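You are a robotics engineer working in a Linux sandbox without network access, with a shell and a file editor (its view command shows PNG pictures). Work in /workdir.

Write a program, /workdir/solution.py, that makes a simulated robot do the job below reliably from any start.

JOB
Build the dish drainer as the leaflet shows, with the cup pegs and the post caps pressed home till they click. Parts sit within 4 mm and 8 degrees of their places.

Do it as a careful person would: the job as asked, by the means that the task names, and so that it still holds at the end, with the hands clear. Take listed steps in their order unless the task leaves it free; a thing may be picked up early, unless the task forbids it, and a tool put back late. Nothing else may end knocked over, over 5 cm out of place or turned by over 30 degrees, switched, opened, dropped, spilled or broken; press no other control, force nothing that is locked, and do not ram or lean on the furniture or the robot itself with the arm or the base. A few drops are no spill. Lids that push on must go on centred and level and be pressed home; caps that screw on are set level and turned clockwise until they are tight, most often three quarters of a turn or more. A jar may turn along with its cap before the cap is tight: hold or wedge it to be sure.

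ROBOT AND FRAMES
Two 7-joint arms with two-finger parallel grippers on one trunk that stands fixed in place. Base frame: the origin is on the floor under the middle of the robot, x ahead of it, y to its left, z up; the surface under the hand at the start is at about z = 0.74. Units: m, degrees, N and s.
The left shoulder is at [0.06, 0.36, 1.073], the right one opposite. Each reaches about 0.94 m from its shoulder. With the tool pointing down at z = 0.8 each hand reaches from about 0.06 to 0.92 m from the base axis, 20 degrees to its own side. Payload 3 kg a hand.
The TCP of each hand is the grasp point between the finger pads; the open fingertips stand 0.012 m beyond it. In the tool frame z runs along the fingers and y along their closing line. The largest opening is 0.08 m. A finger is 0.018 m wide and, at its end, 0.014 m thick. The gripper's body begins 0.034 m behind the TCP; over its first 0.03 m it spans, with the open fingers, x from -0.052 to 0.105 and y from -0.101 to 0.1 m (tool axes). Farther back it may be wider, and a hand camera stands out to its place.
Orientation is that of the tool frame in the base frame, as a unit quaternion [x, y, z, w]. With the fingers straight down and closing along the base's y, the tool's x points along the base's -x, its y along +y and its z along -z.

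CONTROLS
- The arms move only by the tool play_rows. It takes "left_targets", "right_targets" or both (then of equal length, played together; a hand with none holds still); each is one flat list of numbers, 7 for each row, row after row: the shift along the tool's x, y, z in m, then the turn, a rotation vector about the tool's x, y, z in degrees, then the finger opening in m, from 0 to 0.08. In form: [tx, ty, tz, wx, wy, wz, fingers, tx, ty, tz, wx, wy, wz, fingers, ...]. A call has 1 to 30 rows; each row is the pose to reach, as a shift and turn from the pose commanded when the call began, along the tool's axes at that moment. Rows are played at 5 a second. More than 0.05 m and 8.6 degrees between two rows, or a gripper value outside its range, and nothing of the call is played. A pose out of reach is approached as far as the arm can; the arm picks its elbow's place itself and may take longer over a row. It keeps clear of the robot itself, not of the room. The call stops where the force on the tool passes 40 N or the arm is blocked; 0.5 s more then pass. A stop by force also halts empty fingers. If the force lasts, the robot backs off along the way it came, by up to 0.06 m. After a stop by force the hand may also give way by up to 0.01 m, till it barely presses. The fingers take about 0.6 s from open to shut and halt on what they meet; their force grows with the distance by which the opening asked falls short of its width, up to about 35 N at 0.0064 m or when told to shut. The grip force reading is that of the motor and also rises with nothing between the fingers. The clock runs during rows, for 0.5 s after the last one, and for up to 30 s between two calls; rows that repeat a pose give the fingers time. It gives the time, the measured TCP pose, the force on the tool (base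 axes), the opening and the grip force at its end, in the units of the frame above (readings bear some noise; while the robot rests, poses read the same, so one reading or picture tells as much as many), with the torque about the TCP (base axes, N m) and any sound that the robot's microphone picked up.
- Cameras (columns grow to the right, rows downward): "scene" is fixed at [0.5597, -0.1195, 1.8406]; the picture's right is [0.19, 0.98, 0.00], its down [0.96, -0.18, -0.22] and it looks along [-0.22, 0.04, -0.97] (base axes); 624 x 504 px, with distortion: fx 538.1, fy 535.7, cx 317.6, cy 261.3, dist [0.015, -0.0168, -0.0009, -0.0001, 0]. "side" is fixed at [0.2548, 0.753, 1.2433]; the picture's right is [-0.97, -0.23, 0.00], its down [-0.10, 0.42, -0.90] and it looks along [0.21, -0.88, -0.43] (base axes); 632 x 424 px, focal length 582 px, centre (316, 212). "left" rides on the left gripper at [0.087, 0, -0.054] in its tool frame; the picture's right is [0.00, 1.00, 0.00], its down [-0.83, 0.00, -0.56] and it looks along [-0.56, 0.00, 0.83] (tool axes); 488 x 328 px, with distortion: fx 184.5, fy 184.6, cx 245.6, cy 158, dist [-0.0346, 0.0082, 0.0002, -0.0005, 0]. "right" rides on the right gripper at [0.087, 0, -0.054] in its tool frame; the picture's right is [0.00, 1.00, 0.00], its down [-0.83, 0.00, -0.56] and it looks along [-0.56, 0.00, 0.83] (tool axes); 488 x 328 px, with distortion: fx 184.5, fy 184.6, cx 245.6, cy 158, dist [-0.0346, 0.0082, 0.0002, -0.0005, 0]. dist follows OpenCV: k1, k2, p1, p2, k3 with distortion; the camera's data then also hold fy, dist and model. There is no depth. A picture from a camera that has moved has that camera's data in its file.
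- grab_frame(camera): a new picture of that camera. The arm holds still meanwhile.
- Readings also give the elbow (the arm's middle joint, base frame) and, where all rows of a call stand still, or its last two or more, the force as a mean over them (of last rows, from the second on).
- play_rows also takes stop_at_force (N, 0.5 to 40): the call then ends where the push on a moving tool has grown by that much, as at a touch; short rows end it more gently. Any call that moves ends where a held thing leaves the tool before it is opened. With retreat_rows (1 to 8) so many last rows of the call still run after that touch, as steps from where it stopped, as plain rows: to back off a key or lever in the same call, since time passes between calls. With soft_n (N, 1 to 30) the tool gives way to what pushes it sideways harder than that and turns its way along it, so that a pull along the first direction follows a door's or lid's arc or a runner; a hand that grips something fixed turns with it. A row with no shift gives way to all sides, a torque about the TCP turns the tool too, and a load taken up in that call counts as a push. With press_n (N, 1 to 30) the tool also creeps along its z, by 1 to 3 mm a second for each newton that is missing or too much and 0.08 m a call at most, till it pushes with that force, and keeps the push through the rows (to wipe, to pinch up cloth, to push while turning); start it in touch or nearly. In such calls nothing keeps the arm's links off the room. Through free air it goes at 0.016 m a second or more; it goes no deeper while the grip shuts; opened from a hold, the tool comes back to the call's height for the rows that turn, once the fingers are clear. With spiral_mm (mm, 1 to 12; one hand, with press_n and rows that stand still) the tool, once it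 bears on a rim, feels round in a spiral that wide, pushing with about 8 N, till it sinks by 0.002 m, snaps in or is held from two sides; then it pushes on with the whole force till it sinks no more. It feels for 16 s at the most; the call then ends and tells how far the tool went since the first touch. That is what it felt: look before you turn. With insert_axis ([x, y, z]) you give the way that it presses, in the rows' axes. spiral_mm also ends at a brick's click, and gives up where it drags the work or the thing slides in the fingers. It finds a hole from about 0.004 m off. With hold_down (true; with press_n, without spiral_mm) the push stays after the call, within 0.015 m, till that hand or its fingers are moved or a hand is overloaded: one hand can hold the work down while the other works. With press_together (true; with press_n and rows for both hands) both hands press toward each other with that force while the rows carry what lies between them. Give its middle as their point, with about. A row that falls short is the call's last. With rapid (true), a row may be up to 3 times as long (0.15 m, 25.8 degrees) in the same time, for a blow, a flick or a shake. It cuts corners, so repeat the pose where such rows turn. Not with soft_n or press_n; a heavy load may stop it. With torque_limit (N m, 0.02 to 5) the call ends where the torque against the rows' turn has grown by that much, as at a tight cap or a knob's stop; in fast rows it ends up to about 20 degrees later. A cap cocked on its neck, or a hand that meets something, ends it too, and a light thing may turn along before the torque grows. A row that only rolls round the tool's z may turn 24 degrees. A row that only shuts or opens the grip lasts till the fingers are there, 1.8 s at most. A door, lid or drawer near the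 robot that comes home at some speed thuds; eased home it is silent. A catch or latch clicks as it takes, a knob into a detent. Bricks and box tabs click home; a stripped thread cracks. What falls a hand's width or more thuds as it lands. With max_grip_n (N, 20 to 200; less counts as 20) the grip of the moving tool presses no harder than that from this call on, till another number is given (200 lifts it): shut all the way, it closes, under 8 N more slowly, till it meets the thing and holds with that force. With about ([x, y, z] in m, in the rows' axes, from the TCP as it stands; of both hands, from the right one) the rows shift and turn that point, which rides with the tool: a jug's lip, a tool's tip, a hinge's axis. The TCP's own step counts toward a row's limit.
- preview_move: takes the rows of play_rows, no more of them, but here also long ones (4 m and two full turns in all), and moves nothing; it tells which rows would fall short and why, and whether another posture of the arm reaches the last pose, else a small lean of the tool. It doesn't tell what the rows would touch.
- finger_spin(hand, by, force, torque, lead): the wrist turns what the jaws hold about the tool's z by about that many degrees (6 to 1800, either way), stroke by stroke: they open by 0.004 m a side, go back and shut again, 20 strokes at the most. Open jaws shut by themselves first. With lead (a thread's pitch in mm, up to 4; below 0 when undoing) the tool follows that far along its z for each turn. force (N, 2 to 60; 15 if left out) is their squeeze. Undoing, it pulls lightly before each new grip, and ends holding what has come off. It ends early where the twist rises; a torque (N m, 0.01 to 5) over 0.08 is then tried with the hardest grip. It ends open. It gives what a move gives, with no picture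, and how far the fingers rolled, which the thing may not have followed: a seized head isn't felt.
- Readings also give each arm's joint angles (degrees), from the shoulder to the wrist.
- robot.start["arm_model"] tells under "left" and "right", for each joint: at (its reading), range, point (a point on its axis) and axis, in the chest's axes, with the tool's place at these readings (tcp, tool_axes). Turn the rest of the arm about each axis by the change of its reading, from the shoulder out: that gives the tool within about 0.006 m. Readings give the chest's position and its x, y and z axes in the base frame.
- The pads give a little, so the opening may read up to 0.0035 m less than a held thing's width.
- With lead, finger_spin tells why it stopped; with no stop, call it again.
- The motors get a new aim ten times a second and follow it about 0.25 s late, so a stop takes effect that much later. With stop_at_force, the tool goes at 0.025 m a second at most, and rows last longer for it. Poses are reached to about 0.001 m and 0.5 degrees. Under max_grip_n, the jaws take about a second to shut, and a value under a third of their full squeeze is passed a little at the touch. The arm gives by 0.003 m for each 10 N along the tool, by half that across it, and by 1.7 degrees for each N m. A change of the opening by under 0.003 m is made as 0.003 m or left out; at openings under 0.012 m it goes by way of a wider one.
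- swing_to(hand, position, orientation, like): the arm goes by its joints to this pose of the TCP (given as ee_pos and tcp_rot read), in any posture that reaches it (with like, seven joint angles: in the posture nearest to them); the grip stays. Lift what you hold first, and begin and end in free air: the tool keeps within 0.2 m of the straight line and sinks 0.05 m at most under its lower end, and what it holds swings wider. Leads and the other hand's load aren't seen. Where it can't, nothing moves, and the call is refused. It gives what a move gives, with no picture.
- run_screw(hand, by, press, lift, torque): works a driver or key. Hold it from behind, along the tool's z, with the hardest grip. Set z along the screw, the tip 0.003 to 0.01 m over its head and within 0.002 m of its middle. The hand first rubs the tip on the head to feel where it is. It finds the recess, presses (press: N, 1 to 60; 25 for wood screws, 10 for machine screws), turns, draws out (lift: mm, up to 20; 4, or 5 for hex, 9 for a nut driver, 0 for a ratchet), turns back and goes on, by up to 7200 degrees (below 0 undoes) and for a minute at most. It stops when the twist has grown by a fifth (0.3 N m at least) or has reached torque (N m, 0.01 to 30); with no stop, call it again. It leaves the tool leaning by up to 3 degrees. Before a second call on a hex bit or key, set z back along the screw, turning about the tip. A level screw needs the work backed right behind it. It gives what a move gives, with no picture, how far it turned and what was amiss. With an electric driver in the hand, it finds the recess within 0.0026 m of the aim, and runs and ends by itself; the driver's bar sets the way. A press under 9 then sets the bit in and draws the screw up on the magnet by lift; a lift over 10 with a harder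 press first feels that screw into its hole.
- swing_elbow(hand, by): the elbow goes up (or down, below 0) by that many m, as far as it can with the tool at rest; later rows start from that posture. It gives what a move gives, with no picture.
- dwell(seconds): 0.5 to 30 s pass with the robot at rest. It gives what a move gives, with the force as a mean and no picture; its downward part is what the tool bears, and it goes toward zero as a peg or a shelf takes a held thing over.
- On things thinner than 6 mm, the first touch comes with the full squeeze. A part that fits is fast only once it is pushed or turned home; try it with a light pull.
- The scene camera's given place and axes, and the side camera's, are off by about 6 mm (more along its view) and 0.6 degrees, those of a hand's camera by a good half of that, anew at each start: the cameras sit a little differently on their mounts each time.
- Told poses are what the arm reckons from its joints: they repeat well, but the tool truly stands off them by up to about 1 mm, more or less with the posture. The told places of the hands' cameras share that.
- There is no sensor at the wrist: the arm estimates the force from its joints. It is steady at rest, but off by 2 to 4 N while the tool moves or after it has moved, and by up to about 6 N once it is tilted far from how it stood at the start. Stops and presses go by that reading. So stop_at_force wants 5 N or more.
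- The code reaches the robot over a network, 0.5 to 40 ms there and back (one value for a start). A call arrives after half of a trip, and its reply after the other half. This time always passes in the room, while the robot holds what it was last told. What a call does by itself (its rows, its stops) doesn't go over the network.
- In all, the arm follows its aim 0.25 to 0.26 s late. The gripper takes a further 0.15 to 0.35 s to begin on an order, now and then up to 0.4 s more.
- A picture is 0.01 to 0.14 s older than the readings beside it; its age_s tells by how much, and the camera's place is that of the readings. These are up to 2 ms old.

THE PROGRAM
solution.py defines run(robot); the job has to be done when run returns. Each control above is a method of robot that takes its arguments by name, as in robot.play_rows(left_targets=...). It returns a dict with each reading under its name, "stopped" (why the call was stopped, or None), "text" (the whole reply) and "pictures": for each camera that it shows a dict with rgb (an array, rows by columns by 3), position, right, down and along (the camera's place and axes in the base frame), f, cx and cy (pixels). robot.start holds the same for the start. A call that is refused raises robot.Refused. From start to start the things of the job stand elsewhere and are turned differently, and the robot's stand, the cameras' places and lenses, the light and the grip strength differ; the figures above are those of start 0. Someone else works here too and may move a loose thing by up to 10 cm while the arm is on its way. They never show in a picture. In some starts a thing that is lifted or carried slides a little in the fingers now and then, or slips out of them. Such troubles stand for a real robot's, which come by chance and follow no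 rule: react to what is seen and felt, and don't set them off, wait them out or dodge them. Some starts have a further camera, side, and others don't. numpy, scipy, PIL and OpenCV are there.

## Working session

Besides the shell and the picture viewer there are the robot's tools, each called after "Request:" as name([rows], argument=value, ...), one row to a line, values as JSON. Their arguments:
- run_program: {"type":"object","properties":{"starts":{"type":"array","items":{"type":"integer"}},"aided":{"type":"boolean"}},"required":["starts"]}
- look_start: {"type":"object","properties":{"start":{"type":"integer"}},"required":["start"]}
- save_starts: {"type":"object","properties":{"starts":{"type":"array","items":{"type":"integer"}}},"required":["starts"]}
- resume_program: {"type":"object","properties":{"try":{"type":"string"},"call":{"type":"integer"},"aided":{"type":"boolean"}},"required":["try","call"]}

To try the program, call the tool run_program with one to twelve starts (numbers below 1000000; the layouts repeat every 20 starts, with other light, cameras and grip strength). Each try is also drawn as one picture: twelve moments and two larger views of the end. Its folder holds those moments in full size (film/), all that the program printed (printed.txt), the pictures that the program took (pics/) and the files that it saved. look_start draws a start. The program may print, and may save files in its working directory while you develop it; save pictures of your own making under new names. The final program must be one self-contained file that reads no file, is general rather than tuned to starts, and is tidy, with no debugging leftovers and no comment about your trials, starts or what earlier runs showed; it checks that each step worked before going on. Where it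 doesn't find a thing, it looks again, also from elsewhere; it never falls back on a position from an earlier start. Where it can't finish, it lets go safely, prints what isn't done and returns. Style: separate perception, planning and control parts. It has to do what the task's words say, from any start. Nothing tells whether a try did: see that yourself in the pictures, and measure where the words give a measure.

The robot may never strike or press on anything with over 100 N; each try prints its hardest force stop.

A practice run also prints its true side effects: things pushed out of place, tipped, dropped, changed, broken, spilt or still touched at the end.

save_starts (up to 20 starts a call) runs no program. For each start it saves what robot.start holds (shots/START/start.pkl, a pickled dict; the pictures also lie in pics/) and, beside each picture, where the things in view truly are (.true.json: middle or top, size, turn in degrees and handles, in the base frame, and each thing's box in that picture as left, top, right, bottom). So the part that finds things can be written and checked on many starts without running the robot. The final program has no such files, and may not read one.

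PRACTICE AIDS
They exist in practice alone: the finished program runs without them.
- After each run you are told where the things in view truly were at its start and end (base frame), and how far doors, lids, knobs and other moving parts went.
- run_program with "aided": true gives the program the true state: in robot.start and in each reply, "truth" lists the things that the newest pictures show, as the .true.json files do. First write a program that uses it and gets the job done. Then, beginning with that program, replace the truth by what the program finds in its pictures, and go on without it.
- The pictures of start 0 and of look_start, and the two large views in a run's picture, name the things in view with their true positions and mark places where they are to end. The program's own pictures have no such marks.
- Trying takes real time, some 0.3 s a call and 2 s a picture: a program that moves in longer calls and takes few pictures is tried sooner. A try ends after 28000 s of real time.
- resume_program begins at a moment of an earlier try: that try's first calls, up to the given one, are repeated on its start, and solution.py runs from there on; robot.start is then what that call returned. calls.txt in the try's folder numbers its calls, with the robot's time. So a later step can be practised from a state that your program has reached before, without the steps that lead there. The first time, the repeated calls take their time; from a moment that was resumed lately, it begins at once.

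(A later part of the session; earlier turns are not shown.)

```bash
cd /workdir/dev; cat p0_head.py p1_models.py 2>/dev/null || ls p*
```

```text
"""Build the dish drainer: hoops, pegs, pots, posts, rails and caps, in the leaflet's order.

Perception fits models of the parts to the edges in the hand cameras' pictures.
Planning chooses the arm and a grasp that clears everything around it.
Control moves the arms, with guarded contacts. The job ties the three together.
Units are metres and degrees; a pose is a 4 x 4 matrix.
"""
import copy
import itertools
from collections import namedtuple

import cv2
import numpy as np
from scipy.spatial import cKDTree
from scipy.spatial.transform import Rotation

# ---------------------------------------------------------------------------
# Geometry
# ---------------------------------------------------------------------------

MM = 0.001


def pose(x=0.0, y=0.0, z=0.0, yaw=0.0, pitch=0.0, roll=0.0):
    result = np.eye(4)
    result[:3, :3] = Rotation.from_euler("ZYX", [yaw, pitch, roll], degrees=True).as_matrix()
    result[:3, 3] = x, y, z
    return result


def twist(vector):
    """The pose given by a shift and a rotation vector."""
    result = np.eye(4)
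    result[:3, :3] = Rotation.from_rotvec(vector[3:], degrees=True).as_matrix()
    result[:3, 3] = vector[:3]
    return result


def difference(start, end):
    """The shift and rotation vector from start to end, in the axes of start."""
    step = inverse(start) @ end
    return np.r_[step[:3, 3], Rotation.from_matrix(step[:3, :3]).as_rotvec(degrees=True)]


def inverse(frame):
    return np.linalg.inv(frame)


def carry(frame, points):
    return np.asarray(points) @ frame[:3, :3].T + frame[:3, 3]


def shifted(frame, x=0.0, y=0.0, z=0.0):
    return pose(x, y, z) @ frame


def at_height(frame, z):
    return shifted(frame, z=z - frame[2, 3])


def heading(frame):
    return np.degrees(np.arctan2(frame[1, 0], frame[0, 0]))


def tilt(frame):
    return np.degrees(np.arccos(np.clip(frame[2, 2], -1, 1)))


def upright(frame):
    return pose(*frame[:3, 3], heading(frame))


def about(height, change):
    return pose(z=height) @ change @ pose(z=-height)


def wrap(angle, period=360.0):
    return (angle + period / 2) % period - period / 2


def apart(one, other):
    """The level distance between two poses."""
    return np.linalg.norm(one[:2, 3] - other[:2, 3])


def unit(vectors):
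    return vectors / np.maximum(np.linalg.norm(vectors, axis=-1, keepdims=True), 1e-12)


def spaced(low, high, step):
    return np.linspace(low, high, max(2, int(np.ceil((high - low) / step)) + 1))


def lattice(*lines):
    return np.array(list(itertools.product(*lines)))


# ---------------------------------------------------------------------------
# Models of the things, in mm, each with its origin under its middle
# ---------------------------------------------------------------------------

# What tells an edge's inner side from its outer one: weights on red, green and blue.
LIGHT, DARK, BLUE, GREY, BLACK, WHITE, ANY = range(7)
CUES = np.array([[1, 1, 1], [-1, -1, -1], [-2, 0, 2], [-3, 0, 4.5], [-3, 0, 1.2], [0, 0, 3], [0, 0, 0]]) / 3

Edges = namedtuple("Edges", "points along inward cue")
Contour = namedtuple("Contour", "solid cue lowest highest step", defaults=(-1, 1000, 2))
Wire = namedtuple("Wire", "line radius glossy")


def joined(groups):
    return Edges(*(np.concatenate(column) for column in zip(*groups)))


def chosen(edges, mask):
    return Edges(*(column[mask] for column in edges))


def circle(radius, z, x=0.0, y=0.0, count=None):
    angles = np.linspace(0, 2 * np.pi, count or max(32, int(radius * 2)), endpoint=False)
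    return np.c_[x + radius * np.cos(angles), y + radius * np.sin(angles), 0 * angles + z] * MM


def round_edge(radius, z, cue, x=0.0, y=0.0):
    points = circle(radius, z, x, y)
    inward = unit(points.mean(0) - points)
    return Edges(points, np.cross(inward, [0, 0, 1]), inward, np.full(len(points), cue))


def polygon_edge(corners, cue, step):
    """Evenly spaced edge points round a closed convex polygon."""
    sides = np.roll(corners, -1, 0) - corners
    lengths = np.linalg.norm(sides, axis=1)
    ends = np.cumsum(lengths)
    places = np.arange(step / 2, ends[-1], step)
    side = np.searchsorted(ends, places)
    along = unit(sides[side])
    points = corners[side] + along * (places - ends[side] + lengths[side])[:, None]
    inward = corners.mean(0) - points
    inward -= along * (inward * along).sum(1, keepdims=True)
    return Edges(points, along, unit(inward), np.full(len(points), cue))


def square_edge(length_x, length_y, z, cue):
    corners = np.array([[i * length_x / 2, j * length_y / 2, z]
                        for i, j in ((1, 1), (-1, 1), (-1, -1), (1, -1))])
    return polygon_edge(corners * MM, cue, 5 * MM)


def turned(*profile, x=0.0, y=0.0):
    """Surface points of a convex body of revolution, from (radius, height) pairs."""
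    rings = []
    for (r0, z0), (r1, z1) in zip(profile, profile[1:]):
        for z in spaced(z0, z1, 6):
            rings.append(circle(np.interp(z, [z0, z1], [r0, r1]), z, x, y, 32))
    return np.concatenate(rings)


def block(length_x, length_y, height):
    """Points on the top of a box and round its foot."""
    top = [[x, y, height] for x in spaced(-length_x / 2, length_x / 2, 6)
           for y in spaced(-length_y / 2, length_y / 2, 6)]
    return np.r_[np.array(top) * MM, square_edge(length_x, length_y, 0, ANY).points]


def highest(points):
    """The highest of these points over each small patch of ground."""
    points = points[np.argsort(-points[:, 2])]
    return points[np.unique(np.round(points[:, :2] / (2 * MM)), axis=0, return_index=True)[1]]


def silhouette(solid, eye):
    """The points of a convex solid that make its outline as seen from the eye, in order."""
    rays = solid - eye
    ahead = unit(rays.mean(0))
    across = np.linalg.svd(ahead[None])[2][1:]
    flat = rays @ across.T / np.maximum(rays @ ahead, MM)[:, None]
    return solid[cv2.convexHull(flat.astype(np.float32), returnPoints=False).ravel()]


def wire_edges(wire, eye):
    """The two flanks of a bent wire; of a glossy one, only the middle shows where it lies across the view."""
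    along = unit(np.gradient(wire.line, axis=0))
    across = np.cross(along, unit(wire.line - eye))
    shines = (np.linalg.norm(across, axis=1) > 0.8) & wire.glossy
    radius = wire.radius * np.where(shines, 0.75, 1)[:, None]
    return joined([Edges(wire.line + side * radius, along, -side, np.where(shines, WHITE, ANY))
                   for side in (unit(across), -unit(across))])


def within(outline, eye, points):
    sides = (points - eye) @ np.cross(outline - eye, np.roll(outline, -1, 0) - eye).T
    return (sides > 0).all(1) | (sides < 0).all(1)


class Shape:
    """Convex solids, for clearance and occlusion, and the edges that a camera sees of them.

    Layers run from the top down, and a contour hides what lies behind it in later layers.
    A flat layer shows from above, or from below if it lies on the underside.
    The mark is a flat outline, as seen from above, by which the thing is searched for.
    """

    def __init__(self, name, solids, layers, mark=None, symmetry=0):
        self.name, self.solids, self.layers, self.mark, self.symmetry = name, solids, layers, mark, symmetry
        self.points = np.concatenate(solids)
        self.tops = highest(self.points)
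        self.box = np.array([[self.points.min(0), self.points.max(0)]])
        self.height, self.floor = self.tops[:, 2].max(), -1.0

    def sunk(self, depth):
        """The same shape, with its feet hidden in their holes."""
        shape = copy.copy(self)
        shape.floor = depth
        return shape

    def edges(self, eye):
        groups, screens = [], []
        for layer in self.layers:
            edges, own = layer, []
            if isinstance(layer, Contour):
                own = [silhouette(layer.solid, eye)]
                edges = polygon_edge(own[0], layer.cue, layer.step * MM)
                heights = edges.points[:, 2] / MM
                edges = chosen(edges, (heights >= layer.lowest) & (heights <= layer.highest))
            elif isinstance(layer, Wire):
                edges = wire_edges(layer, eye)
            elif not np.ptp(layer.points[:, 2]) and (eye[2] - layer.points[0, 2]) * (layer.points[0, 2] - MM) < 0:
                continue
            for screen in screens:
                edges = chosen(edges, ~within(screen, eye, edges.points))
            groups.append(chosen(edges, edges.points[:, 2] > self.floor))
            screens += own
        return joined(groups)


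def places(xs, ys, z):
    return [pose(x * MM, y * MM, z * MM) for x in xs for y in ys]


def base_shape():
    sockets = ([(x, y, 28.2, 7.3, 5.2) for x in (-42, 42) for y in (38, 72, 106, 140)]
               + [(x, y, 25.4, 9.7, 7.1) for x in (-38, 38) for y in (-62, -4)]
               + [(x, y, 30.0, 9.9, 7.0) for x in (-82, 82) for y in (-165, 165)]
               + [(x, -126, 20.5, 32.2, 27.6) for x in (-34, 34)])
    lines = [square_edge(200, 364, 16, GREY), square_edge(196, 360, 16, DARK)]
    for x, y, z, outer, inner in sockets:
        lines += [round_edge(outer, z, LIGHT, x, y), round_edge(inner, z, DARK, x, y)]
    solids = [np.r_[block(196, 360, 10), lines[0].points, lines[1].points]]
    solids += [turned((outer, 10), (outer, z), x=x, y=y) for x, y, z, outer, _ in sockets]
    return Shape("base", solids, lines, mark=lines[0], symmetry=360)


def hoop_wires(heights, angles, glossy):
    """A hoop's two legs, with points at these heights and at these angles along their bends."""
    line = [(42, 0, z) for z in heights] + [(24 + 18 * np.cos(a), 0, 69.5 + 18 * np.sin(a)) for a in np.radians(angles)]
    return [Wire(np.array(line) * (side, MM, MM), 3 * MM, glossy) for side in (-MM, MM)]


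def hoop_shape():
    sleeve = carry(pose(z=87.5 * MM, pitch=90), turned((4.9, -25.3), (6.5, -23.7), (6.5, 23.7), (4.9, 25.3)))
    legs = [turned((2.2, 0), (3, 1), (3, 70), x=x) for x in (-42, 42)]
    bends = [np.r_[circle(3, 70, 42 * side), circle(3, 84, 36 * side), circle(3, 90, 27 * side)]
             for side in (-1, 1)]
    layers = [Contour(sleeve, LIGHT, step=1.5)] + hoop_wires(spaced(2, 66, 4), spaced(0, 75, 15), True)
    return Shape("plate hoop", [sleeve] + legs + bends, layers, symmetry=180)


def peg_shape():
    stem, collar = turned((6.5, 18), (6.5, 92.4), (3.6, 96)), turned((8.7, 16.5), (8.7, 17.6))
    foot = turned((3, 0), (4, 1.5), (4, 16))
    return Shape("cup peg", [stem, collar, foot],
                 [Contour(stem, BLUE, 26), Contour(collar, BLUE), Contour(foot, BLUE, -1, 14)])


def post_shape():
    shaft, pin = turned((7.9, 19), (7.9, 104)), turned((3.6, 104), (3.6, 128), (2.2, 130))
    foot = turned((3, 0), (4, 1.5), (4, 19))
    layers = [Contour(pin, ANY, 112, step=1), round_edge(7.9, 104, LIGHT), Contour(shaft, ANY, 0, 98, 3),
              Contour(foot, ANY, -1, 14)]
    return Shape("corner post", [shaft, pin, foot], layers)


def pot_shape():
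    wall = turned((27, 0), (27, 100))
    rim = [round_edge(26.9, 100, LIGHT), round_edge(24, 100, DARK)]
    return Shape("cutlery pot", [wall], rim + [Contour(wall, ANY, -1, 90, 4)], mark=joined(rim))


def rail_shape():
    bar = block(19, 354, 14)
    holes = [round_edge(4.8, z, DARK, y=y) for y in (-165, 165) for z in (0, 14)]
    return Shape("side rail", [bar], holes + [Contour(bar, LIGHT, step=5)],
                 mark=square_edge(19, 354, 14, LIGHT), symmetry=180)


def cap_shape():
    body = turned((11.5, 0), (11.5, 15.5), (8.7, 18))
    layers = [round_edge(5.3, 0, DARK), Contour(body, BLACK, step=1.5)]
    return Shape("post cap", [body], layers, mark=round_edge(12.5, 10, BLACK))


def rack_shape():
    plate = block(110, 176, 18)
    return Shape("rack", [plate], [Contour(plate, GREY, step=2)], square_edge(110, 176, 18, GREY), 180)


def leaflet_shape():
    """The card that is propped up behind the base, with its origin in the middle of its lower edge."""
    lean = pose(pitch=-62)
    face = carry(lean, lattice(spaced(0, 0.307, 0.008), spaced(-0.212, 0.212, 0.008), [0]))
    outline = polygon_edge(carry(lean, lattice((0, 0.307), (-0.212, 0.212), [0])[[0, 1, 3, 2]]), WHITE, 0.006)
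    foot = chosen(outline, outline.points[:, 2] < MM)
    return Shape("leaflet", [face], [outline], foot._replace(inward=0 * foot.inward + (1, 0, 0)), 360)


def stocked_rack(*kinds):
    """A rack with its parts in it, to be recognised as a whole."""
    layers = []
    for kind in kinds:
        for place, layer in itertools.product(IN_RACK[kind], kind.layers):
            if isinstance(layer, Wire):
                layers.append(layer._replace(line=carry(place, layer.line[4::2])))
            elif isinstance(layer, Contour) and layer.highest > 18:
                layers.append(layer._replace(solid=carry(place, layer.solid), lowest=max(layer.lowest, 18), step=4))
    return Shape("stocked rack", RACK.solids, layers + RACK.layers, RACK.mark, 360)


BASE, RACK, LEAFLET = base_shape(), rack_shape(), leaflet_shape()
HOOP, PEG, POT, POST, RAIL, CAP = (hoop_shape(), peg_shape(), pot_shape(), post_shape(),
                                   rail_shape(), cap_shape())

# Where the parts stand in their racks, and where the leaflet wants them on the base.
RACK_ROW = (-69, -23, 23, 69)
IN_RACK = {HOOP: places([0], RACK_ROW, 4), PEG: places([-35], RACK_ROW, 4),
           POST: places([35], RACK_ROW, 4)}
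ON_BASE = {HOOP: places([0], (140, 106, 72, 38), 10), PEG: places((38, -38), (-62, -4), 10.7),
           POT: places((34, -34), [-126], 10), POST: places((82, -82), (-165, 165), 11),
           RAIL: places((82, -82), [0], 115), CAP: places((82, -82), (-165, 165), 129)}

# How a part is held and fitted.
#   height, width, yaw: the TCP's height over its foot, its width there, and the tool's yaw on it
#   swing, slide: how far the hand's camera can follow it, should it swing or slide down between the pads
#   entry: how deep it goes into or over its seat
#   margin: how high the hand may end with the part yet seated; None where only a click tells
Handling = namedtuple("Handling", "height width yaw swing slide entry margin")
HANDLING = {HOOP: Handling(0.084, 0.013, 0, 15, 0, 0.018, 0.013),
            PEG: Handling(0.079, 0.013, 0, 0, 0, 0.015, None),
            POT: Handling(0.083, 0.054, 0, 0, 0.024, 0.011, 0.005),
            POST: Handling(0.101, 0.016, 0, 0, 0, 0.019, 0.014),
            RAIL: Handling(0.0145, 0.019, 90, 6, 0.01, 0.026, 0.005),
            CAP: Handling(0.0145, 0.023, 0, 0, 0, 0.012, None)}


def restyled(shape, *layers):
    """The same part with other edges."""
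    return Shape(shape.name, shape.solids, layers, symmetry=shape.symmetry)


def pot_ends():
    arcs = []
    for z, way in ((0, 1), (100, -1)):
        ring = round_edge(27, z, WHITE)
        arcs.append(chosen(ring._replace(inward=0 * ring.inward + (0, 0, way)), ring.points[:, 0] < -0.012))
    return joined(arcs)


# A hoop from close by, and metal parts as they mirror the light when they lie with their -x side up.
HELD_HOOP = restyled(HOOP, Contour(HOOP.solids[0], LIGHT, step=30),
                     *hoop_wires((2, 14, 26, 36, 45, 53, 60, 65), spaced(0, 60, 4), False))
SLEEVE = restyled(HOOP, Contour(HOOP.solids[0], WHITE, step=1.5))
LYING_POST = restyled(POST, Contour(turned((7.1, 19), (7.1, 104)), WHITE, step=3),
                      Contour(turned((3.3, 104), (3.3, 128), (2.2, 130)), WHITE, 106, step=1),
                      Contour(turned((3, 0), (3.7, 1.5), (3.7, 19)), WHITE, -1, 17, 1))
LYING_POT = restyled(POT, pot_ends(), Contour(turned((25.5, 0), (25.5, 100)), WHITE, 4, 96, 5))

# A cap on something as dark as itself.
DIM_CAP = restyled(CAP, round_edge(5.3, 0, DARK), round_edge(8.7, 18, ANY), Contour(CAP.solids[0], ANY, step=1.5))

# How a fallen part is sought: by a level outline (the mark) of a stretch of its body (the core).
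#   spine: that stretch's middle on the part, with x along it
#   turns, tilts, slide, spins, rise: how the spine may differ from the mark that was found
Sign = namedtuple("Sign", "model mark core spine turns tilts slide spins rise",
                  defaults=([0], [0], 0.002, [0], 0.0025))
EITHER_WAY, SLANTS = (-4, 0, 4, 176, 180, 184), spaced(-56, 56, 7)
SIGNS = {
    HOOP: [Sign(HOOP, square_edge(48, 13, 0, WHITE), SLEEVE, pose(z=0.0875), (-5, 0, 5), SLANTS, 0.012,
                range(0, 360, 4))],
    PEG: [Sign(PEG, square_edge(70, 13, 0, BLUE), PEG, pose(z=0.056, pitch=-90), EITHER_WAY, SLANTS, 0.02)],
    POST: [Sign(LYING_POST, square_edge(84, 15, 0, WHITE), LYING_POST, pose(z=0.062, pitch=-90), EITHER_WAY,
                SLANTS, 0.03)],
    POT: [Sign(LYING_POT, square_edge(100, 46, 0, WHITE), LYING_POT, pose(-0.015, 0, 0.05, pitch=-90),
               (-8, -4, 0, 4, 8), SLANTS, 0.006, [0], 0.015),
          Sign(POT, round_edge(27, 0, WHITE), POT, pose(z=0.1)),
          Sign(POT, round_edge(27, 0, WHITE), POT, pose(roll=180))],
    RAIL: [Sign(RAIL, square_edge(354, 17, 0, WHITE), RAIL, pose(z=0.007, yaw=90), (-1.5, 0, 1.5), SLANTS / 3, 0.03,
                range(-75, 91, 15))],
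    CAP: [Sign(model, round_edge(12, 0, BLACK), model, pose(z=0.009, pitch=-90), range(0, 360, 20),
               (-90, -20, 0, 20, 90), 0.007, [0], 0.005) for model in (CAP, DIM_CAP)]}

# Where a fallen part can be gripped: a frame with x along the handle. A flat handle is gripped along
# its y only. A grip on a spare handle leaves room for the other hand to take the part over.
Handle = namedtuple("Handle", "frame width spare flat", defaults=(False, False))


def rod(heights, width, x=0):
    return [Handle(pose(x * MM, 0, z * MM, pitch=-90), width * MM, 12 < z <= 42) for z in heights]


HANDLES = {HOOP: rod((14, 28, 42, 56), 6, -42) + rod((14, 28, 42, 56), 6, 42) + [Handle(pose(z=0.0875), 0.013)],
           PEG: rod([3], 8) + rod((30, 38, 55, 72, 91), 13),
           POST: rod([5], 8) + rod((29, 42, 60, 78, 95), 16) + rod([120], 7.2),
           POT: rod((14, 28, 40, 55, 70, 85), 54),
           RAIL: [Handle(pose(0, y * MM, 7 * MM, 90, 0, roll), width * MM, abs(y) > 120, True)
                  for y in (-125, -60, 0, 60, 125) for roll, width in ((0, 19), (90, 14))],
           CAP: rod([9], 23)}
ORDER = (HOOP, PEG, POT, POST, RAIL, CAP)
TABLE = 0.74

# The tool pointing down, and its camera's nominal place on it.
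DOWN = pose(pitch=180)
CAMERA = pose(0.0866, 0, -0.0538, pitch=-34.23) @ pose(yaw=90)


# The hand as boxes (lowest and highest corner) in the tool frame: body, bracket, camera and wrist.
HAND = np.array([[(-34, -103, -130), (34, 103, -34)], [(-52, -40, -130), (0, 40, -34)],
                 [(0, -26, -110), (106, 26, -34)], [(-60, -60, -300), (60, 60, -110)]]) * MM


def finger_boxes(opening):
    half = opening / 2 / MM
    boxes = []
    for width, inner, outer, low, high in ((9, 0, 14.5, -7, 12), (9, 1, 17, -11, -7), (9, 2, 20, -16, -11),
                                           (11, 7, 23, -21, -16), (11, 7, 26, -34, -21)):
        boxes += [[(-width, half + inner, low), (width, half + outer, high)],
                  [(-width, -half - outer, low), (width, -half - inner, high)]]
    return np.array(boxes) * MM


def hand_shape(opening, step):
    boxes = np.r_[HAND, finger_boxes(opening)]
    return Shape("hand", [lattice(*(spaced(*ends, step) for ends in box.T)) for box in boxes], [])


HAND_POINTS, SHUT = hand_shape(0.04, 0.025).points, finger_boxes(0)
```

```bash
cd /workdir/dev; cat p2_perception.py
```

```text
# ---------------------------------------------------------------------------
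# Perception
# ---------------------------------------------------------------------------

Fit = namedtuple("Fit", "pose support count")

# How far a thing may be off a guess: its shift in m and its turn in degrees.
FLAT = np.array([0.02, 0.02, 1e-5, 1e-3, 1e-3, 10.0])
ROUND = np.array([0.02, 0.02, 1e-5, 1e-3, 1e-3, 1e-3])
LOOSE = np.array([0.02, 0.02, 0.006, 0.7, 0.7, 5.0])
SEATED = np.array([0.001, 0.001, 0.0005, 2.0, 2.0, 1.0])
GAMMA = 2.2
TABLE_AREA = (0.14, 0.96, -0.82, 0.58)
CELL = 0.01
LYING_HEIGHTS, PERCHED_HEIGHTS = spaced(0.005, 0.04, 0.004), spaced(0.047, 0.14, 0.008)


class View:
    """A picture with its camera. Its own fingers, at this opening, and the links of the arms hide some of it."""

    def __init__(self, picture, mount=np.eye(4), opening=None, links=()):
        axes = np.column_stack([picture["right"], picture["down"], picture["along"]])
        self.told = np.eye(4)
        self.told[:3, :3] = Rotation.from_matrix(axes).as_matrix()
        self.told[:3, 3] = picture["position"]
        self.rgb = picture["rgb"].astype(np.float32)
        self.light = (self.rgb / 255) ** GAMMA
        self.size = np.array(self.rgb.shape[1::-1])
        self.focal = np.array([picture["f"], picture.get("fy", picture["f"])])
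        self.centre = np.array([picture["cx"], picture["cy"]])
        self.distortion = picture.get("dist", np.zeros(5))
        self.opening, self.links = opening, links
        self.remount(mount)

    def remount(self, mount):
        self.frame = self.told @ mount
        self.eye = self.frame[:3, 3]
        self.free = np.zeros(self.rgb.shape[:2], np.uint8)
        self.free[4:-4, 4:-4] = 1
        for link in self.links:
            self.paint(self.free, link, 0)
        if self.opening is not None:
            palm = np.array([[-0.02, -0.1, -0.04], [0.019, 0.1, -0.034]])
            for box in [*finger_boxes(self.opening), palm]:
                self.paint(self.free, carry(self.tool, list(itertools.product(*box.T))), 0)

    def align(self, seen, place):
        """Move the camera so that a thing, which it saw at one pose, shows at the other."""
        self.remount(inverse(self.told) @ place @ inverse(seen) @ self.frame)

    @property
    def tool(self):
        return self.told @ inverse(CAMERA)

    def project(self, points, frame=None):
        frame = self.frame if frame is None else frame
        local = (points - frame[:3, 3]) @ frame[:3, :3]
        flat = np.clip(local[..., :2] / np.maximum(local[..., 2:], 1e-4), -3, 3)
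        x, y = flat[..., 0], flat[..., 1]
        k1, k2, p1, p2, k3 = self.distortion
        r2 = np.minimum(x * x + y * y, 4)
        gain = 1 + r2 * (k1 + r2 * (k2 + r2 * k3))
        bent = np.stack([x * gain + 2 * p1 * x * y + p2 * (r2 + 2 * x * x),
                         y * gain + p1 * (r2 + 2 * y * y) + 2 * p2 * x * y], -1)
        return bent * self.focal + self.centre

    def depth(self, points):
        return (points - self.eye) @ self.frame[:3, 2]

    def merit(self, points):
        """How well it shows the ground at these points: pixels to a mm, less for a slanting look."""
        rays = self.eye - points
        distance = np.linalg.norm(rays, axis=-1)
        return self.focal[0] * MM / distance * (rays[..., 2] / distance) ** 3

    def paint(self, image, solid, value):
        """Fill the outline of a convex solid, with a small margin."""
        solid = solid[self.depth(solid) > 0.005]
        if len(solid):
            hull = cv2.convexHull(np.round(self.project(solid)).astype(np.int32))
            cv2.fillConvexPoly(image, hull, value)
            cv2.polylines(image, [hull], True, value, 3)

    def cover(self, solids):
        """For each pixel, the depth of the nearest of these solids."""
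        nearest = np.where(self.free, np.inf, -np.inf).astype(np.float32)
        for solid in solids:
            layer = np.full(nearest.shape, np.inf, np.float32)
            self.paint(layer, solid, float(self.depth(solid).min()))
            np.minimum(nearest, layer, out=nearest)
        return nearest

    def sees(self, points, cover):
        pixels = np.clip(np.round(self.project(points)), 0, self.size - 1).astype(int)
        depth = self.depth(points)
        return (depth > 0.02) & (cover[pixels[:, 1], pixels[:, 0]] > depth - 0.01)

    def sample(self, pixels, image=None):
        image = self.rgb if image is None else image
        return cv2.remap(image, pixels.astype(np.float32), None, cv2.INTER_CUBIC)

    def visible_edges(self, shape, place, cover):
        """The model's edge points in view, with their pixels and inward normals in the picture."""
        edges = shape.edges(carry(inverse(place), self.eye))
        edges = chosen(edges, self.sees(carry(place, edges.points), cover))
        pixels = self.project(carry(place, edges.points))
        along = self.project(carry(place, edges.points + edges.along * 1e-4)) - pixels
        inward = self.project(carry(place, edges.points + edges.inward * 1e-4)) - pixels
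        normals = unit(along[:, ::-1] * [1, -1])
        return edges, pixels, normals * np.where((normals * inward).sum(1, keepdims=True) < 0, -1, 1)


def contrast(inner, outer, cue):
    """How strongly the colours on the two sides speak for an edge of this kind."""
    step = inner - outer
    signed = np.einsum("n...c,nc->n...", step, CUES[cue])
    unsigned = np.sqrt((step ** 2).mean(-1))
    is_any = (cue == ANY).reshape(-1, *[1] * (signed.ndim - 1))
    return np.where(is_any, unsigned, signed)


def trace(view, pixels, normals, cue, reach):
    """Along each normal: the offset of the best edge in pixels, and whether it is a clear one."""
    steps = np.arange(-reach - 1, reach + 1.01, 0.25)
    light = view.sample(pixels[:, None] + steps[:, None] * normals[:, None], view.light)
    level = np.maximum(light.mean((1, 2)), 1e-4)
    response = contrast(light[:, 6:], light[:, :-6], cue) / (GAMMA * level[:, None])
    steps = steps[3:-3]
    peaks = np.zeros(response.shape, bool)
    peaks[:, 1:-1] = (response[:, 1:-1] >= response[:, :-2]) & (response[:, 1:-1] > response[:, 2:])
    ranked = np.where(peaks, response * np.exp(-0.5 * (steps / reach) ** 2), -np.inf)
    best, rows = np.clip(ranked.argmax(1), 1, len(steps) - 2), np.arange(len(pixels))
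    before, peak, after = (response[rows, best + k] for k in (-1, 0, 1))
    offsets = steps[best] + 0.125 * (before - after) / np.minimum(before - 2 * peak + after, -1e-9)
    clear = peaks[rows, best] & (peak > 0.03 + 0.01 / level ** (1 / GAMMA))
    return np.where(clear, offsets, 0.0), clear


def adjust(residuals, values, spread):
    """One robust Gauss-Newton step on pixel residuals, with a prior that draws the values to zero."""
    now = residuals(values)
    slopes = np.stack([residuals(values + step) - now for step in np.diag(spread) * 1e-3], 1) * 1e3
    change = np.zeros(len(values))
    for scale in (2.0, 1.0, 0.5, 0.4, 0.4):
        weights = 4 / (1 + ((now + slopes @ change) / scale) ** 2)
        normal = slopes.T @ (slopes * weights[:, None]) + np.eye(len(values))
        change = -np.linalg.solve(normal, slopes.T @ (weights * now) + values / spread)
    return values + change * spread


def match(view, shape, place, cover, reach):
    """Model points, their normals, the edge pixels found for them, and the count of points tried."""
    edges, pixels, normals = view.visible_edges(shape, place, cover)
    if not len(pixels):
        return edges.points, normals, pixels, 0
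    offsets, clear = trace(view, pixels, normals, edges.cue, reach)
    found = pixels + offsets[:, None] * normals
    return edges.points[clear], normals[clear], found[clear], len(pixels)


def freed(shape):
    """The spread for a standing thing whose height is measured too."""
    return (FLAT if shape.symmetry else ROUND) + (0, 0, 0.001, 0, 0, 0)


def nudges(turns=(0,), heights=(0,)):
    return [pose(z=height, yaw=turn) for turn in turns for height in heights]


def leanings(shape):
    """The ways in which a part may lean in its holes."""
    return [pose(roll=lean) for lean in ((0, -2.5, 2.5, -5, 5) if shape is HOOP else (0,))]


def scan(views, covers, shape, guesses, shifts=np.zeros((1, 3))):
    """The guess, and its shift along its own axes, that puts the most contrast on the model's edges."""
    best_score, best = -np.inf, guesses[0]
    for place in guesses:
        total, count = np.zeros(len(shifts)), 10
        for view, cover in zip(views, covers):
            edges, _, normals = view.visible_edges(shape, place, cover)
            if len(normals):
                keep = slice(None, None, 1 + len(normals) * len(views) // 200)
                edges, normals = chosen(edges, keep), normals[keep, None]
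                pixels = view.project(carry(place, edges.points[:, None] + shifts))
                inner, outer = view.sample(pixels + 0.8 * normals), view.sample(pixels - 0.8 * normals)
                strength = contrast(inner, outer, edges.cue) / (20 + (inner + outer).mean(-1) / 2)
                total, count = total + np.tanh(3 * strength).sum(0), count + len(normals)
        if total.max() / count > best_score:
            best_score, best = total.max() / count, place @ pose(*shifts[total.argmax()])
    return best


def fit(views, shape, guess, spread=None, solids=(), radius=0.0, variants=None, pivot=0.0):
    """Refine a pose on the pictures' edges. Support is the share of visible edge that agrees.

    The search takes in level shifts up to the radius and the given variants of the guess.
    The thing turns about the point that lies at the pivot's height.
    """
    if not views:
        return Fit(guess, 0.0, 0)
    if spread is None:
        spread = FLAT if shape.symmetry else ROUND
    solids = [solid for solid in solids if solid[:, 2].max() > guess[2, 3] + 0.02]
    covers = [view.cover(solids) for view in views]
    if radius or variants:
        pixel = np.linalg.norm(guess[:3, 3] - views[0].eye) / views[0].focal[0]
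        line = np.unique(spaced(-radius, radius, np.clip(0.7 * pixel, 0.0006, 0.002)))
        shifts = lattice(line, line, [0])
        shifts = shifts[np.linalg.norm(shifts, axis=1) <= radius]
        guess = scan(views[:1], covers, shape, [guess @ variant for variant in variants or nudges()], shifts)

    def place(trial):
        return guess @ about(pivot, twist(trial))

    def residuals(trial):
        return np.concatenate([((view.project(carry(place(trial), points)) - found) * normals).sum(1)
                               for view, (points, normals, found, _) in zip(views, matches)])

    values = np.zeros(6)
    for reach in (2.5, 1.5, 1.25, 1.25):
        matches = [match(view, shape, place(values), cover, reach) for view, cover in zip(views, covers)]
        values = adjust(residuals, values, spread)
    tried = sum(entry[3] for entry in matches)
    return Fit(place(values), (np.abs(residuals(values)) < 0.8).sum() / max(tried, 1), tried)


def fit_held(view, shape, held, least=-0.003, most=0.0):
    """A held part's pose in the tool frame, if it has swung between the pads or slid down this far."""
    handling = HANDLING[shape]
    swings = sorted(np.unique(spaced(-handling.swing, handling.swing, 1.2)), key=abs)
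    slides = spaced(least, most, 0.0015) if most else [0]
    variants = [about(handling.height, pose(z=-slide, roll=swing)) for slide in slides for swing in swings]
    spread = np.array([1e-4, 3e-4, 0.002 if most else 1e-4, 1.2 if handling.swing else 0.01, 0.01, 0.01])
    # A hoop's leg is faint beside what lies behind it, so each of its swings is fitted by itself.
    model, groups = (HELD_HOOP, [[variant] for variant in variants]) if shape is HOOP else (shape, [variants])
    found = max((fit([view], model, view.tool @ held, spread, variants=group, pivot=handling.height)
                 for group in groups), key=lambda each: each.support)
    return found._replace(pose=inverse(view.tool) @ found.pose)


def table_grid(step, z, area=TABLE_AREA):
    x0, x1, y0, y1 = area
    return np.stack(np.broadcast_arrays(np.arange(x0, x1, step)[:, None], np.arange(y0, y1, step), z), -1)


def cells(points, step=CELL):
    """The indices of these points in the table's grid."""
    first, last = np.array(TABLE_AREA[::2]), np.array(TABLE_AREA[1::2]) - step
    return tuple(np.round((np.clip(points[:, :2], first, last) - first) / step).astype(int).T)


def slope_map(views, masks, grid, cue):
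    """Which way, and how clearly, the cue rises at the points of a level grid."""
    slopes, weights = 0, 1e-5
    for view, mask in zip(views, masks):
        pixels = view.project(grid)
        valid = cv2.erode(view.sample(pixels, mask), np.ones((3, 3))) * (view.depth(grid) > 0.02)
        weight = valid * view.merit(grid) ** 2
        colours = cv2.GaussianBlur(view.sample(pixels), (0, 0), 0.6)
        slope = np.stack(np.gradient(colours @ CUES[cue]))
        slopes = slopes + slope * weight / (np.linalg.norm(slope, axis=0) + 2 + 0.04 * colours.mean(-1))
        weights = weights + weight
    return (slopes / weights).astype(np.float32)


def spot(views, mark, heights, most, area=TABLE_AREA, solids=()):
    """Level poses at which a mark shows, the clearest first; what the solids hide is left out."""
    radii = np.linalg.norm(mark.points[:, :2], axis=1)
    step = 0.004 if radii.max() > 0.1 else 0.002
    half, signs = int(radii.max() / step) + 2, np.where(mark.cue == mark.cue[0], 1, -1)[:, None]
    kernels = {}
    for turn in np.arange(-90, 90, max(2, 0.15 / radii.max())) if np.ptp(radii) > 0.005 else [0]:
        taps = np.round(carry(pose(yaw=turn), mark.points)[:, :2] / step).astype(int) + half
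        kernels[turn] = np.zeros((2 * half + 1, 2 * half + 1, 2), np.float32)
        np.add.at(kernels[turn], tuple(taps.T), (carry(pose(yaw=turn), mark.inward) * signs)[:, :2] / len(taps))
    masks = [(view.cover(solids) == np.inf).astype(np.uint8) for view in views]
    ground = table_grid(step, TABLE, area)
    best, levels_and_turns = np.full(ground.shape[:2], -np.inf), np.zeros((*ground.shape[:2], 2))
    for height in heights:
        slopes = slope_map(views, masks, ground + (0, 0, height), mark.cue[0])
        for turn, kernel in kernels.items():
            score = sum(cv2.filter2D(slopes[k], -1, kernel[..., k], borderType=cv2.BORDER_CONSTANT) for k in (0, 1))
            levels_and_turns[score > best] = TABLE + height, turn
            np.maximum(best, score, out=best)
    rows, columns = np.nonzero((best > 0.15) & (best >= cv2.dilate(best, np.ones((9, 9)))))
    order = np.argsort(-best[rows, columns])[:most]
    if _LAST.get('v'): print(np.round(best[rows, columns][order], 2))  # DEBUG
    return [pose(*ground[i, j, :2], *levels_and_turns[i, j]) for i, j in zip(rows[order], columns[order])]


def spot_standing(views, shape, most):
    """Rough poses of a thing that stands on the table."""
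    return [at_height(place, TABLE) for place in spot(views, shape.mark, [shape.mark.points[0, 2]], most)]


def fit_fallen(views, model, guess, solids):
    """Refine the pose of a part that may lie in any way."""
    spread = np.array([0.003, 0.003, 0.003, 4, 4, 4 if model.symmetry else 1e-3])
    return fit(views, model, guess, spread, solids, pivot=model.height / 2)


def holes_near_foot(views, covers, place):
    """Whether a lying pot has been taken the wrong way round: its band of holes is nearer to the rim."""
    lead = 0
    for view, cover in zip(views, covers):
        for x, y, _ in circle(27, 0, count=72)[26:47]:
            lines = carry(place, [[(x, y, z) for z in spaced(low, low + 0.016, MM)] for low in (0.008, 0.076)])
            if view.sees(lines.reshape(-1, 3), cover).all():
                foot, rim = np.log(view.sample(view.project(lines)).mean(-1) + 10).std(1)
                lead += np.tanh(20 * (foot - rim))
    return lead > 0


def follow_sign(views, sign, mark, solids):
    """Fit a fallen part, starting from the pose at which its mark showed."""
    solids = [solid for solid in solids if solid[:, 2].max() > mark[2, 3] + 0.005]
    covers, spine = [view.cover(solids) for view in views], mark
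    fine = np.array([-2.5, 0, 2.5]) * np.ptp(sign.tilts) / 112
    for model, angles, slide, rise in ((sign.core, (sign.turns, sign.tilts, [0]), sign.slide, sign.rise),
                                       (sign.core, (fine / 2, fine, [0]), 0.003, 0.0025),
                                       (sign.model, ([0], [0], sign.spins), 0.001, 0.0025)):
        guesses = [spine @ pose(0, 0, 0, *turn) @ inverse(sign.spine) for turn in lattice(*angles)]
        shifts = lattice(spaced(-slide, slide, 0.002), (-0.5, 0, 0.5), spaced(-rise, rise, 0.0025)) * (1, rise, 1)
        spine = scan(views, covers, model, guesses, shifts @ sign.spine[:3, :3].T) @ sign.spine
    found = fit_fallen(views, sign.model, spine @ inverse(sign.spine), solids)
    if sign.model is LYING_POT and holes_near_foot(views, covers, found.pose):
        return found._replace(pose=found.pose @ about(POT.height / 2, pose(roll=180)))
    return found


def find_base(view, support=0.55):
    guesses = [guess @ pose(yaw=turn) for guess in spot_standing([view], BASE, 2) for turn in (0, 180)]
    variants = nudges((-1.5, 0, 1.5), (-0.008, 0, 0.008))
    fits = [fit([view], BASE, guess, LOOSE, (), 0.012, variants) for guess in guesses]
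    best = max(fits, key=lambda found: found.support * found.count, default=None)
    return best.pose if best and best.support > support else None


def calibrate(views, base):
    """The camera's true seat on its hand and the base's pose, from several views; None if they disagree."""
    spread = np.r_[[0.004] * 3, [0.5] * 3, 0.02, 0.02, 0.003, 1e-3, 1e-3, 10, [0.0003] * 3 * len(views)]
    values = np.zeros(len(spread))
    for radius, variants in ((0.014, nudges((-1, 0, 1), spaced(-0.012, 0.012, 0.006))), (0.004, nudges())):
        place = base @ twist(values[6:12])
        singles = [fit([view], BASE, place, LOOSE, (), radius, variants) for view in views]
        bar = max(0.4, 0.75 * max(single.support for single in singles))
        matches = [(view, *match(view, BASE, single.pose, view.cover(()), 1.25)[:3])
                   for view, single in zip(views, singles) if single.support > bar]
        if len(matches) < 3:
            return None

        def residuals(trial):
            mount, place = twist(trial[:6]), base @ twist(trial[6:12])
            return np.concatenate([
                ((view.project(carry(place, points) + slack, view.told @ mount) - found) * normals).sum(1)
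                for (view, points, normals, found), slack in zip(matches, trial[12:].reshape(-1, 3))])

        for _ in range(4):
            values = adjust(residuals, values, spread)
        for view in views:
            view.remount(twist(values[:6]))
    if np.abs(values[12:]).max() > 0.0015:
        return None
    return twist(values[:6]), base @ twist(values[6:12])


def wood_mask(view, base):
    """Which pixels show the table's wood: its hue is learnt round the base, and grey on the base."""
    logs = np.log(cv2.GaussianBlur(view.rgb, (0, 0), 1.0) + 6)
    hue = logs[..., 0] - logs[..., 2]
    cover, learnt = view.cover(()), []
    for ring in (square_edge(270, 420, 0, ANY), square_edge(140, 300, 8, ANY)):
        points = carry(base, ring.points)
        points = points[view.sees(points, cover)]
        if len(points) < 20:
            return None
        learnt.append(view.sample(view.project(points)[None], hue))
    wood, grey = np.percentile(learnt[0], 70), np.median(learnt[1])
    return cv2.medianBlur((hue > grey + 0.6 * (wood - grey)).astype(np.uint8), 3) * view.free


def map_table(views, base):
    """The table's outline, and how high something may stand on each cell of its grid.

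    Space is empty wherever some camera sees wood through it.
    """
    masks = [(view, mask) for view in views if (mask := wood_mask(view, base)) is not None]
    heights = np.zeros(table_grid(CELL, 0).shape[:2])
    standing = np.ones(heights.shape, bool)
    for height in np.arange(0, 0.3, CELL):
        grid = table_grid(CELL, TABLE + height)
        empty = np.any([(view.sample(view.project(grid), mask) > 0) & (view.depth(grid) > 0.02)
                        for view, mask in masks], 0)
        if height == 0:
            _, labels, sizes, _ = cv2.connectedComponentsWithStats(empty.astype(np.uint8), connectivity=4)
            top = labels == 1 + sizes[1:, cv2.CC_STAT_AREA].argmax()
            hull = cv2.convexHull(np.argwhere(top)[:, ::-1].astype(np.int32))
            inside = cv2.fillConvexPoly(np.zeros(heights.shape, np.uint8), hull, 1)
            standing &= cv2.erode(inside, np.ones((5, 5))) > 0
        standing &= ~empty
        heights[standing] = height + CELL
    return inside > 0, heights
```

```bash
cd /workdir/dev; cat p3_world.py
```

```text
def best_views(views, place, count=2):
    """The views that show a place most sharply."""
    point = place[None, :3, 3]
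    views = [view for view in views if view.sees(point, view.cover(()))[0]]
    return sorted(views, key=lambda view: -view.merit(point[0]))[:count]


def sits_at(shape, place, slot):
    """Whether a part at this pose is down in its seat."""
    x, y, z = carry(inverse(slot) @ place, [0, 0, 0.01]) - (0, 0, 0.01)
    turn = wrap(heading(place) - heading(slot), 180) if shape.symmetry else 0
    level = shape is not RAIL or abs(place[2, 1]) * 0.165 < 0.004
    return np.hypot(x, y) < 0.004 and abs(z) < 0.004 and abs(turn) < 4 and tilt(place) < 9 and level


def between(one, other):
    """The level gap between two things."""
    return cKDTree(one.tops[:, :2]).query(other.tops[:, :2])[0].min()


class Thing:
    """A shape at a pose; the model is the look by which it was found, the seat its place in the drainer."""

    def __init__(self, shape, place, model=None, seat=None):
        self.shape, self.pose, self.model, self.seat = shape, place, model or shape, seat
        self.trapped = self.hopeless = False

    @property
    def fallen(self):
        return tilt(self.pose) > 10

    @property
    def middle(self):
        return carry(self.pose, [0, 0, self.shape.height / 2])

    @property
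    def points(self):
        return carry(self.pose, self.shape.points)

    @property
    def solids(self):
        return [carry(self.pose, solid) for solid in self.shape.solids]

    @property
    def tops(self):
        return highest(self.points) if self.fallen else carry(self.pose, self.shape.tops)

    def rest_on_table(self):
        """Set it on the table's top, if it has been measured to stand about there or to lie below it."""
        if self.shape not in IN_RACK and not self.fallen and self.pose[2, 3] < TABLE + 0.006:
            self.pose = at_height(upright(self.pose), TABLE)
        self.pose = shifted(self.pose, z=max(TABLE - self.points[:, 2].min(), 0))

    def overlaps(self, others):
        """Whether it shares ground with any of the others."""
        if any(other.shape is self.shape and apart(self.pose, other.pose) < 0.02 for other in others):
            return True
        ground = cKDTree(np.concatenate([other.tops[:, :2] for other in others]))
        return (ground.query(self.tops[::3, :2])[0] < 0.005).mean() > 0.3


class World:
    """What is known of the table: the base, the racks, the leaflet, the loose parts, the built ones (with
    their poses on the base), the highest that other things (the clutter) may stand, and the bench: the
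    bare stretch of the table that belongs to this job."""

    def __init__(self, base):
        self.base, self.racks, self.loose, self.hands = base, [], [], []
        self.built, self.holes, self.first_views = {}, {}, []
        self.table = self.bench = np.ones(table_grid(CELL, 0).shape[:2], bool)
        self.clutter = self.leaflet = np.zeros((0, 3))

    def slot(self, shape, index):
        """Where a part is to go; rails and caps follow the pins of the posts as these were measured."""
        place = ON_BASE[shape][index]
        posts = {RAIL: (2 * index, 2 * index + 1), CAP: (index,)}.get(shape, ())
        if posts and all((POST, post) in self.built for post in posts):
            pins = np.array([carry(self.built[POST, post], [0, 0, POST.height]) for post in posts])
            x, y, _ = pins[-1] - pins[0]
            place = pose(*pins.mean(0)[:2], place[2, 3], -np.degrees(np.arctan2(x, y)))
        return self.base @ place

    def open_slots(self, shape):
        return [index for index in range(len(ON_BASE[shape])) if (shape, index) not in self.built]

    def free_holes(self, shape):
        return [hole for hole in self.holes.get(shape, ())
                if all(part.fallen or apart(hole, part.pose) > 0.01 for part in self.loose)]

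    def fitted(self, shape, index, place):
        self.built[shape, index] = inverse(self.base) @ (place if shape is POST else self.slot(shape, index))

    def take_in(self, part):
        """Enter a part that was found: as built, if it sits in a place that needs no click."""
        for index in self.open_slots(part.shape) if HANDLING[part.shape].margin else ():
            if sits_at(part.shape, part.pose, self.slot(part.shape, index)):
                self.fitted(part.shape, index, part.pose)
                return
        self.loose.append(part)

    def parts(self, shape):
        return [part for part in self.loose if part.shape is shape and not part.hopeless]

    def strays(self, shape):
        """The parts to be retrieved before another one of this shape is fitted."""
        return [part for part in self.loose if not part.hopeless and (
            part.trapped or (part.fallen and (part.shape is shape or self.on_base(pose(*part.middle)))))]

    def movable(self, part):
        """The other loose parts that can be taken out of this part's way."""
        return [other for other in self.loose if other is not part and not (other.fallen or other.hopeless)]

    def things(self, *left_out):
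        fitted = [Thing(shape, self.base @ place) for (shape, _), place in self.built.items()]
        loose = [thing for thing in self.hands + self.loose if thing not in left_out]
        return [Thing(BASE, self.base)] + self.racks + fitted + loose

    def solids(self, *left_out):
        return [solid for thing in self.things(*left_out) for solid in thing.solids]

    def tops(self, *left_out):
        return np.concatenate([self.leaflet] + [thing.tops for thing in self.things(*left_out)])

    def changed(self, gone=(), come=()):
        """The world as it would be with some loose parts gone and others come."""
        scene = copy.copy(self)
        scene.loose = [part for part in self.loose if part not in gone] + list(come)
        return scene

    def loosened(self):
        """The world with those built parts counted as loose that can simply be lifted out again."""
        held = {(RAIL, index // 2) for shape, index in self.built if shape is CAP}
        held |= {(POST, 2 * index + end) for shape, index in self.built if shape is RAIL for end in (0, 1)}
        free = [(shape, index) for shape, index in self.built if HANDLING[shape].margin and (shape, index) not in held]
        scene = self.changed(come=[Thing(seat[0], self.base @ self.built[seat], seat=seat) for seat in free])
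        scene.built = {seat: place for seat, place in self.built.items() if seat not in free}
        return scene

    def at_step(self, shape):
        """The world as it will be when the parts of this shape are due."""
        done = ORDER[:ORDER.index(shape)]
        later = self.changed([part for part in self.loose if part.shape in done])
        later.built = {(kind, index): place for kind in done for index, place in enumerate(ON_BASE[kind])}
        later.built.update(self.built)
        return later

    def on_table(self, points):
        return self.table[cells(points)]

    def on_base(self, place, margin=0.0):
        return (np.abs(difference(self.base, place)[:2]) < BASE.box[0, 1, :2] + margin).all()

    def candidates(self, views, shape):
        """Fits for a thing that stands on the table, the best first."""
        known, solids, fits = self.things(), self.solids(), []
        variants = nudges((-1.5, 0, 1.5)) if shape.symmetry else nudges()
        for guess in spot_standing(views, shape, 20 if shape.symmetry else 60):
            near = best_views(views, shifted(guess, z=shape.height))
            if near and not Thing(shape, guess).overlaps(known):
                fits.append(fit(near, shape, guess, None, solids, 0.006, variants))
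        return sorted((found for found in fits if found.count > 30), key=lambda found: -found.support)

    def find_racks(self, views, support):
        """Find each rack together with the parts that stand in it."""
        plates = [found.pose @ pose(yaw=turn) for found in self.candidates(views, RACK)[:6] for turn in (0, 180)]
        for kinds in ((HOOP,), (PEG, POST)):
            rack = stocked_rack(*kinds)
            fits = [fit(best_views(views, plate, 3), rack, plate, radius=0.005) for plate in plates]
            best = max(fits, key=lambda found: found.support, default=None)
            note('rack', best, [round(float(f.support), 2) for f in fits])  # DEBUG
            if best and best.support > support and not self.parts(kinds[0]):
                self.racks.append(Thing(RACK, best.pose))
                parts = [Thing(kind, best.pose @ place) for kind in kinds for place in IN_RACK[kind]]
                self.holes.update({kind: [part.pose for part in parts] for kind in kinds})
                self.loose += parts

    def find_leaflet(self, views):
        """Find the leaflet; if it does not show clearly, it counts as clutter."""
        guesses = [guess for guess in spot_standing(views, LEAFLET, 30)
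                   if difference(self.base, guess)[0] > 0.1 and self.on_table(carry(guess, [(0.1, 0, 0)]))[0]]
        fits = [fit(best_views(views, guess, 5), LEAFLET, guess, radius=0.02) for guess in guesses[:3]]
        best = max(fits, key=lambda found: found.support, default=None)
        note('leaflet', best, [round(float(f.support), 2) for f in fits])  # DEBUG
        if best and best.support > 0.4:
            self.leaflet = Thing(LEAFLET, best.pose).tops

    def find_parts(self, views, shape, support):
        """Find the parts of this shape that are still missed."""
        for found in self.candidates(views, shape):
            part = Thing(shape, found.pose)
            if len(self.parts(shape)) < len(self.open_slots(shape)) and found.support > support:
                if not part.overlaps(self.things()) and self.on_table(part.pose[None, :3, 3])[0]:
                    note(shape.name, found)  # DEBUG
                    self.loose.append(part)

    def screens(self, *left_out):
        """The solids of the parts, which may hide a fallen one."""
        return [solid for thing in self.things(*left_out) if thing.shape not in (BASE, RACK) for solid in thing.solids]

    def refresh(self, views, centre):
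        """Follow the parts on the table near a place, which a falling part may have shifted."""
        for part in self.loose:
            if part.shape.mark and not part.fallen and np.linalg.norm((part.middle - centre)[:2]) < 0.25:
                variants = nudges((-4, -2, 0, 2, 4)) if part.shape is RAIL else nudges()
                near = best_views(views, part.pose, 3)
                found = fit(near, part.shape, part.pose, None, self.solids(part), 0.015, variants)
                if found.support > 0.65 and found.count > 40:
                    part.pose = found.pose

    def fits_in_holes(self, views, shape):
        """Fits for a part that has dropped into a rack's holes or into a place on the base."""
        holes = self.free_holes(shape) + [self.slot(shape, index) for index in self.open_slots(shape)]
        model = shape.sunk(0.019) if shape in IN_RACK else shape
        for hole in holes:
            near = best_views(views, shifted(hole, z=shape.height), 4)
            if len(near) > 1:
                found = fit(near, model, hole, SEATED * (1, 1, 6, 1, 1, 1), self.solids(), 0.002, leanings(shape))
                if found.support > 0.72 or not self.on_base(hole) or self.is_new(model, found):
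                    yield found, model

    def fits_by_signs(self, views, shape, centre, radius):
        """Fits for a part that lies anyhow within the radius of the centre."""
        others = np.r_[self.clutter, self.leaflet]
        clutter, masks = cKDTree(others[others[:, 2] > TABLE + 0.035, :2]), self.screens()
        screens = self.screens(*self.parts(RAIL)) if shape is not RAIL else masks
        for sign, (heights, most) in itertools.product(SIGNS[shape], ((LYING_HEIGHTS, 9), (PERCHED_HEIGHTS, 6))):
            reach = radius + sign.mark.points.max() + 0.01
            area = np.repeat(centre[:2], 2) + np.array([-1, 1, -1, 1]) * reach
            marks = [mark for mark in spot(views, sign.mark, heights, 80, area, masks)
                     if self.on_table(mark[None, :3, 3])[0] and clutter.query(mark[:2, 3])[0] > CELL]
            for mark in marks[:most]:
                near = best_views(views, mark, 4)
                if len(near) > 1:
                    found = follow_sign(near, sign, mark, screens)
                    sure = found.support > 0.75 and not self.on_base(mark)
                    if found.count > 130 and (sure or (found.support > 0.5 and self.is_new(sign.model, found))):
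                        yield found, sign.model

    def is_new(self, model, found):
        """Whether the edges of a fit were not there when the table was first surveyed."""
        before = fit(best_views(self.first_views, found.pose, 4), model, found.pose, SEATED)
        return before.support < 0.5 * found.support

    def bears(self, part, doubt):
        """Whether the table or one of the job's things bears the part, and it is no picture on the leaflet."""
        foot = part.points[:, 2].min()
        under = any(between(part, thing) < 0.01 for thing in self.things())
        printed = cKDTree(self.leaflet[:, :2]).query(part.middle[:2])[0] < 0.006
        return foot > TABLE - doubt and (foot < TABLE + doubt + 0.006 or under) and not printed

    def find_stray(self, views, shape, centre, radius, doubt):
        """Parts of this shape that may be near a place, in whatever pose, the likeliest first.

        The doubt is the error in height that these views may leave.
        """
        taken, strays = [thing.middle for thing in self.things() if thing.shape is shape], []
        fits = [*self.fits_in_holes(views, shape), *self.fits_by_signs(views, shape, centre, radius)]
        for found, model in sorted(fits, key=lambda entry: -entry[0].support * min(entry[0].count, 100)):
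            part = Thing(shape, found.pose, model)
            anew = all(np.linalg.norm(part.middle - other) > 0.015 for other in taken)
            sound = found.support > 0.55 and found.count > 40 and self.bears(part, doubt)
            if found.support > 0.5: note('   stray', shape.name, part.middle, round(tilt(part.pose)), round(found.support, 2), found.count, anew, sound)  # DEBUG
            if anew and sound and np.linalg.norm((part.middle - centre)[:2]) < 1.5 * radius:
                part.rest_on_table()
                strays.append(part)
                taken.append(part.middle)
        return strays

    def missing(self):
        return [shape for shape in ORDER if len(self.parts(shape)) < len(self.open_slots(shape))]

    def survey(self, views, support=0.66):
        """Map the table, and find what is still missed, if its fit has this support."""
        self.first_views = views
        self.table, heights = map_table(views, self.base)
        self.find_leaflet(views)
        if len(self.racks) < 2:
            self.find_racks(views, support)
        for shape in self.missing():
            if shape.mark:
                self.find_parts(views, shape, support)
        grid = table_grid(CELL, TABLE + heights)
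        tops = self.tops()[:, :2]
        known = cKDTree(self.tops(*self.parts(CAP))[:, :2]).query(grid[..., :2])[0] < 0.03
        self.clutter = grid[~known & (heights > 0.035)]
        bare = (heights == 0) | (cKDTree(tops).query(grid[..., :2])[0] < 0.03)
        self.bench = self.table & bare & (grid[..., 1] < tops[:, 1].max() + 0.05)
```

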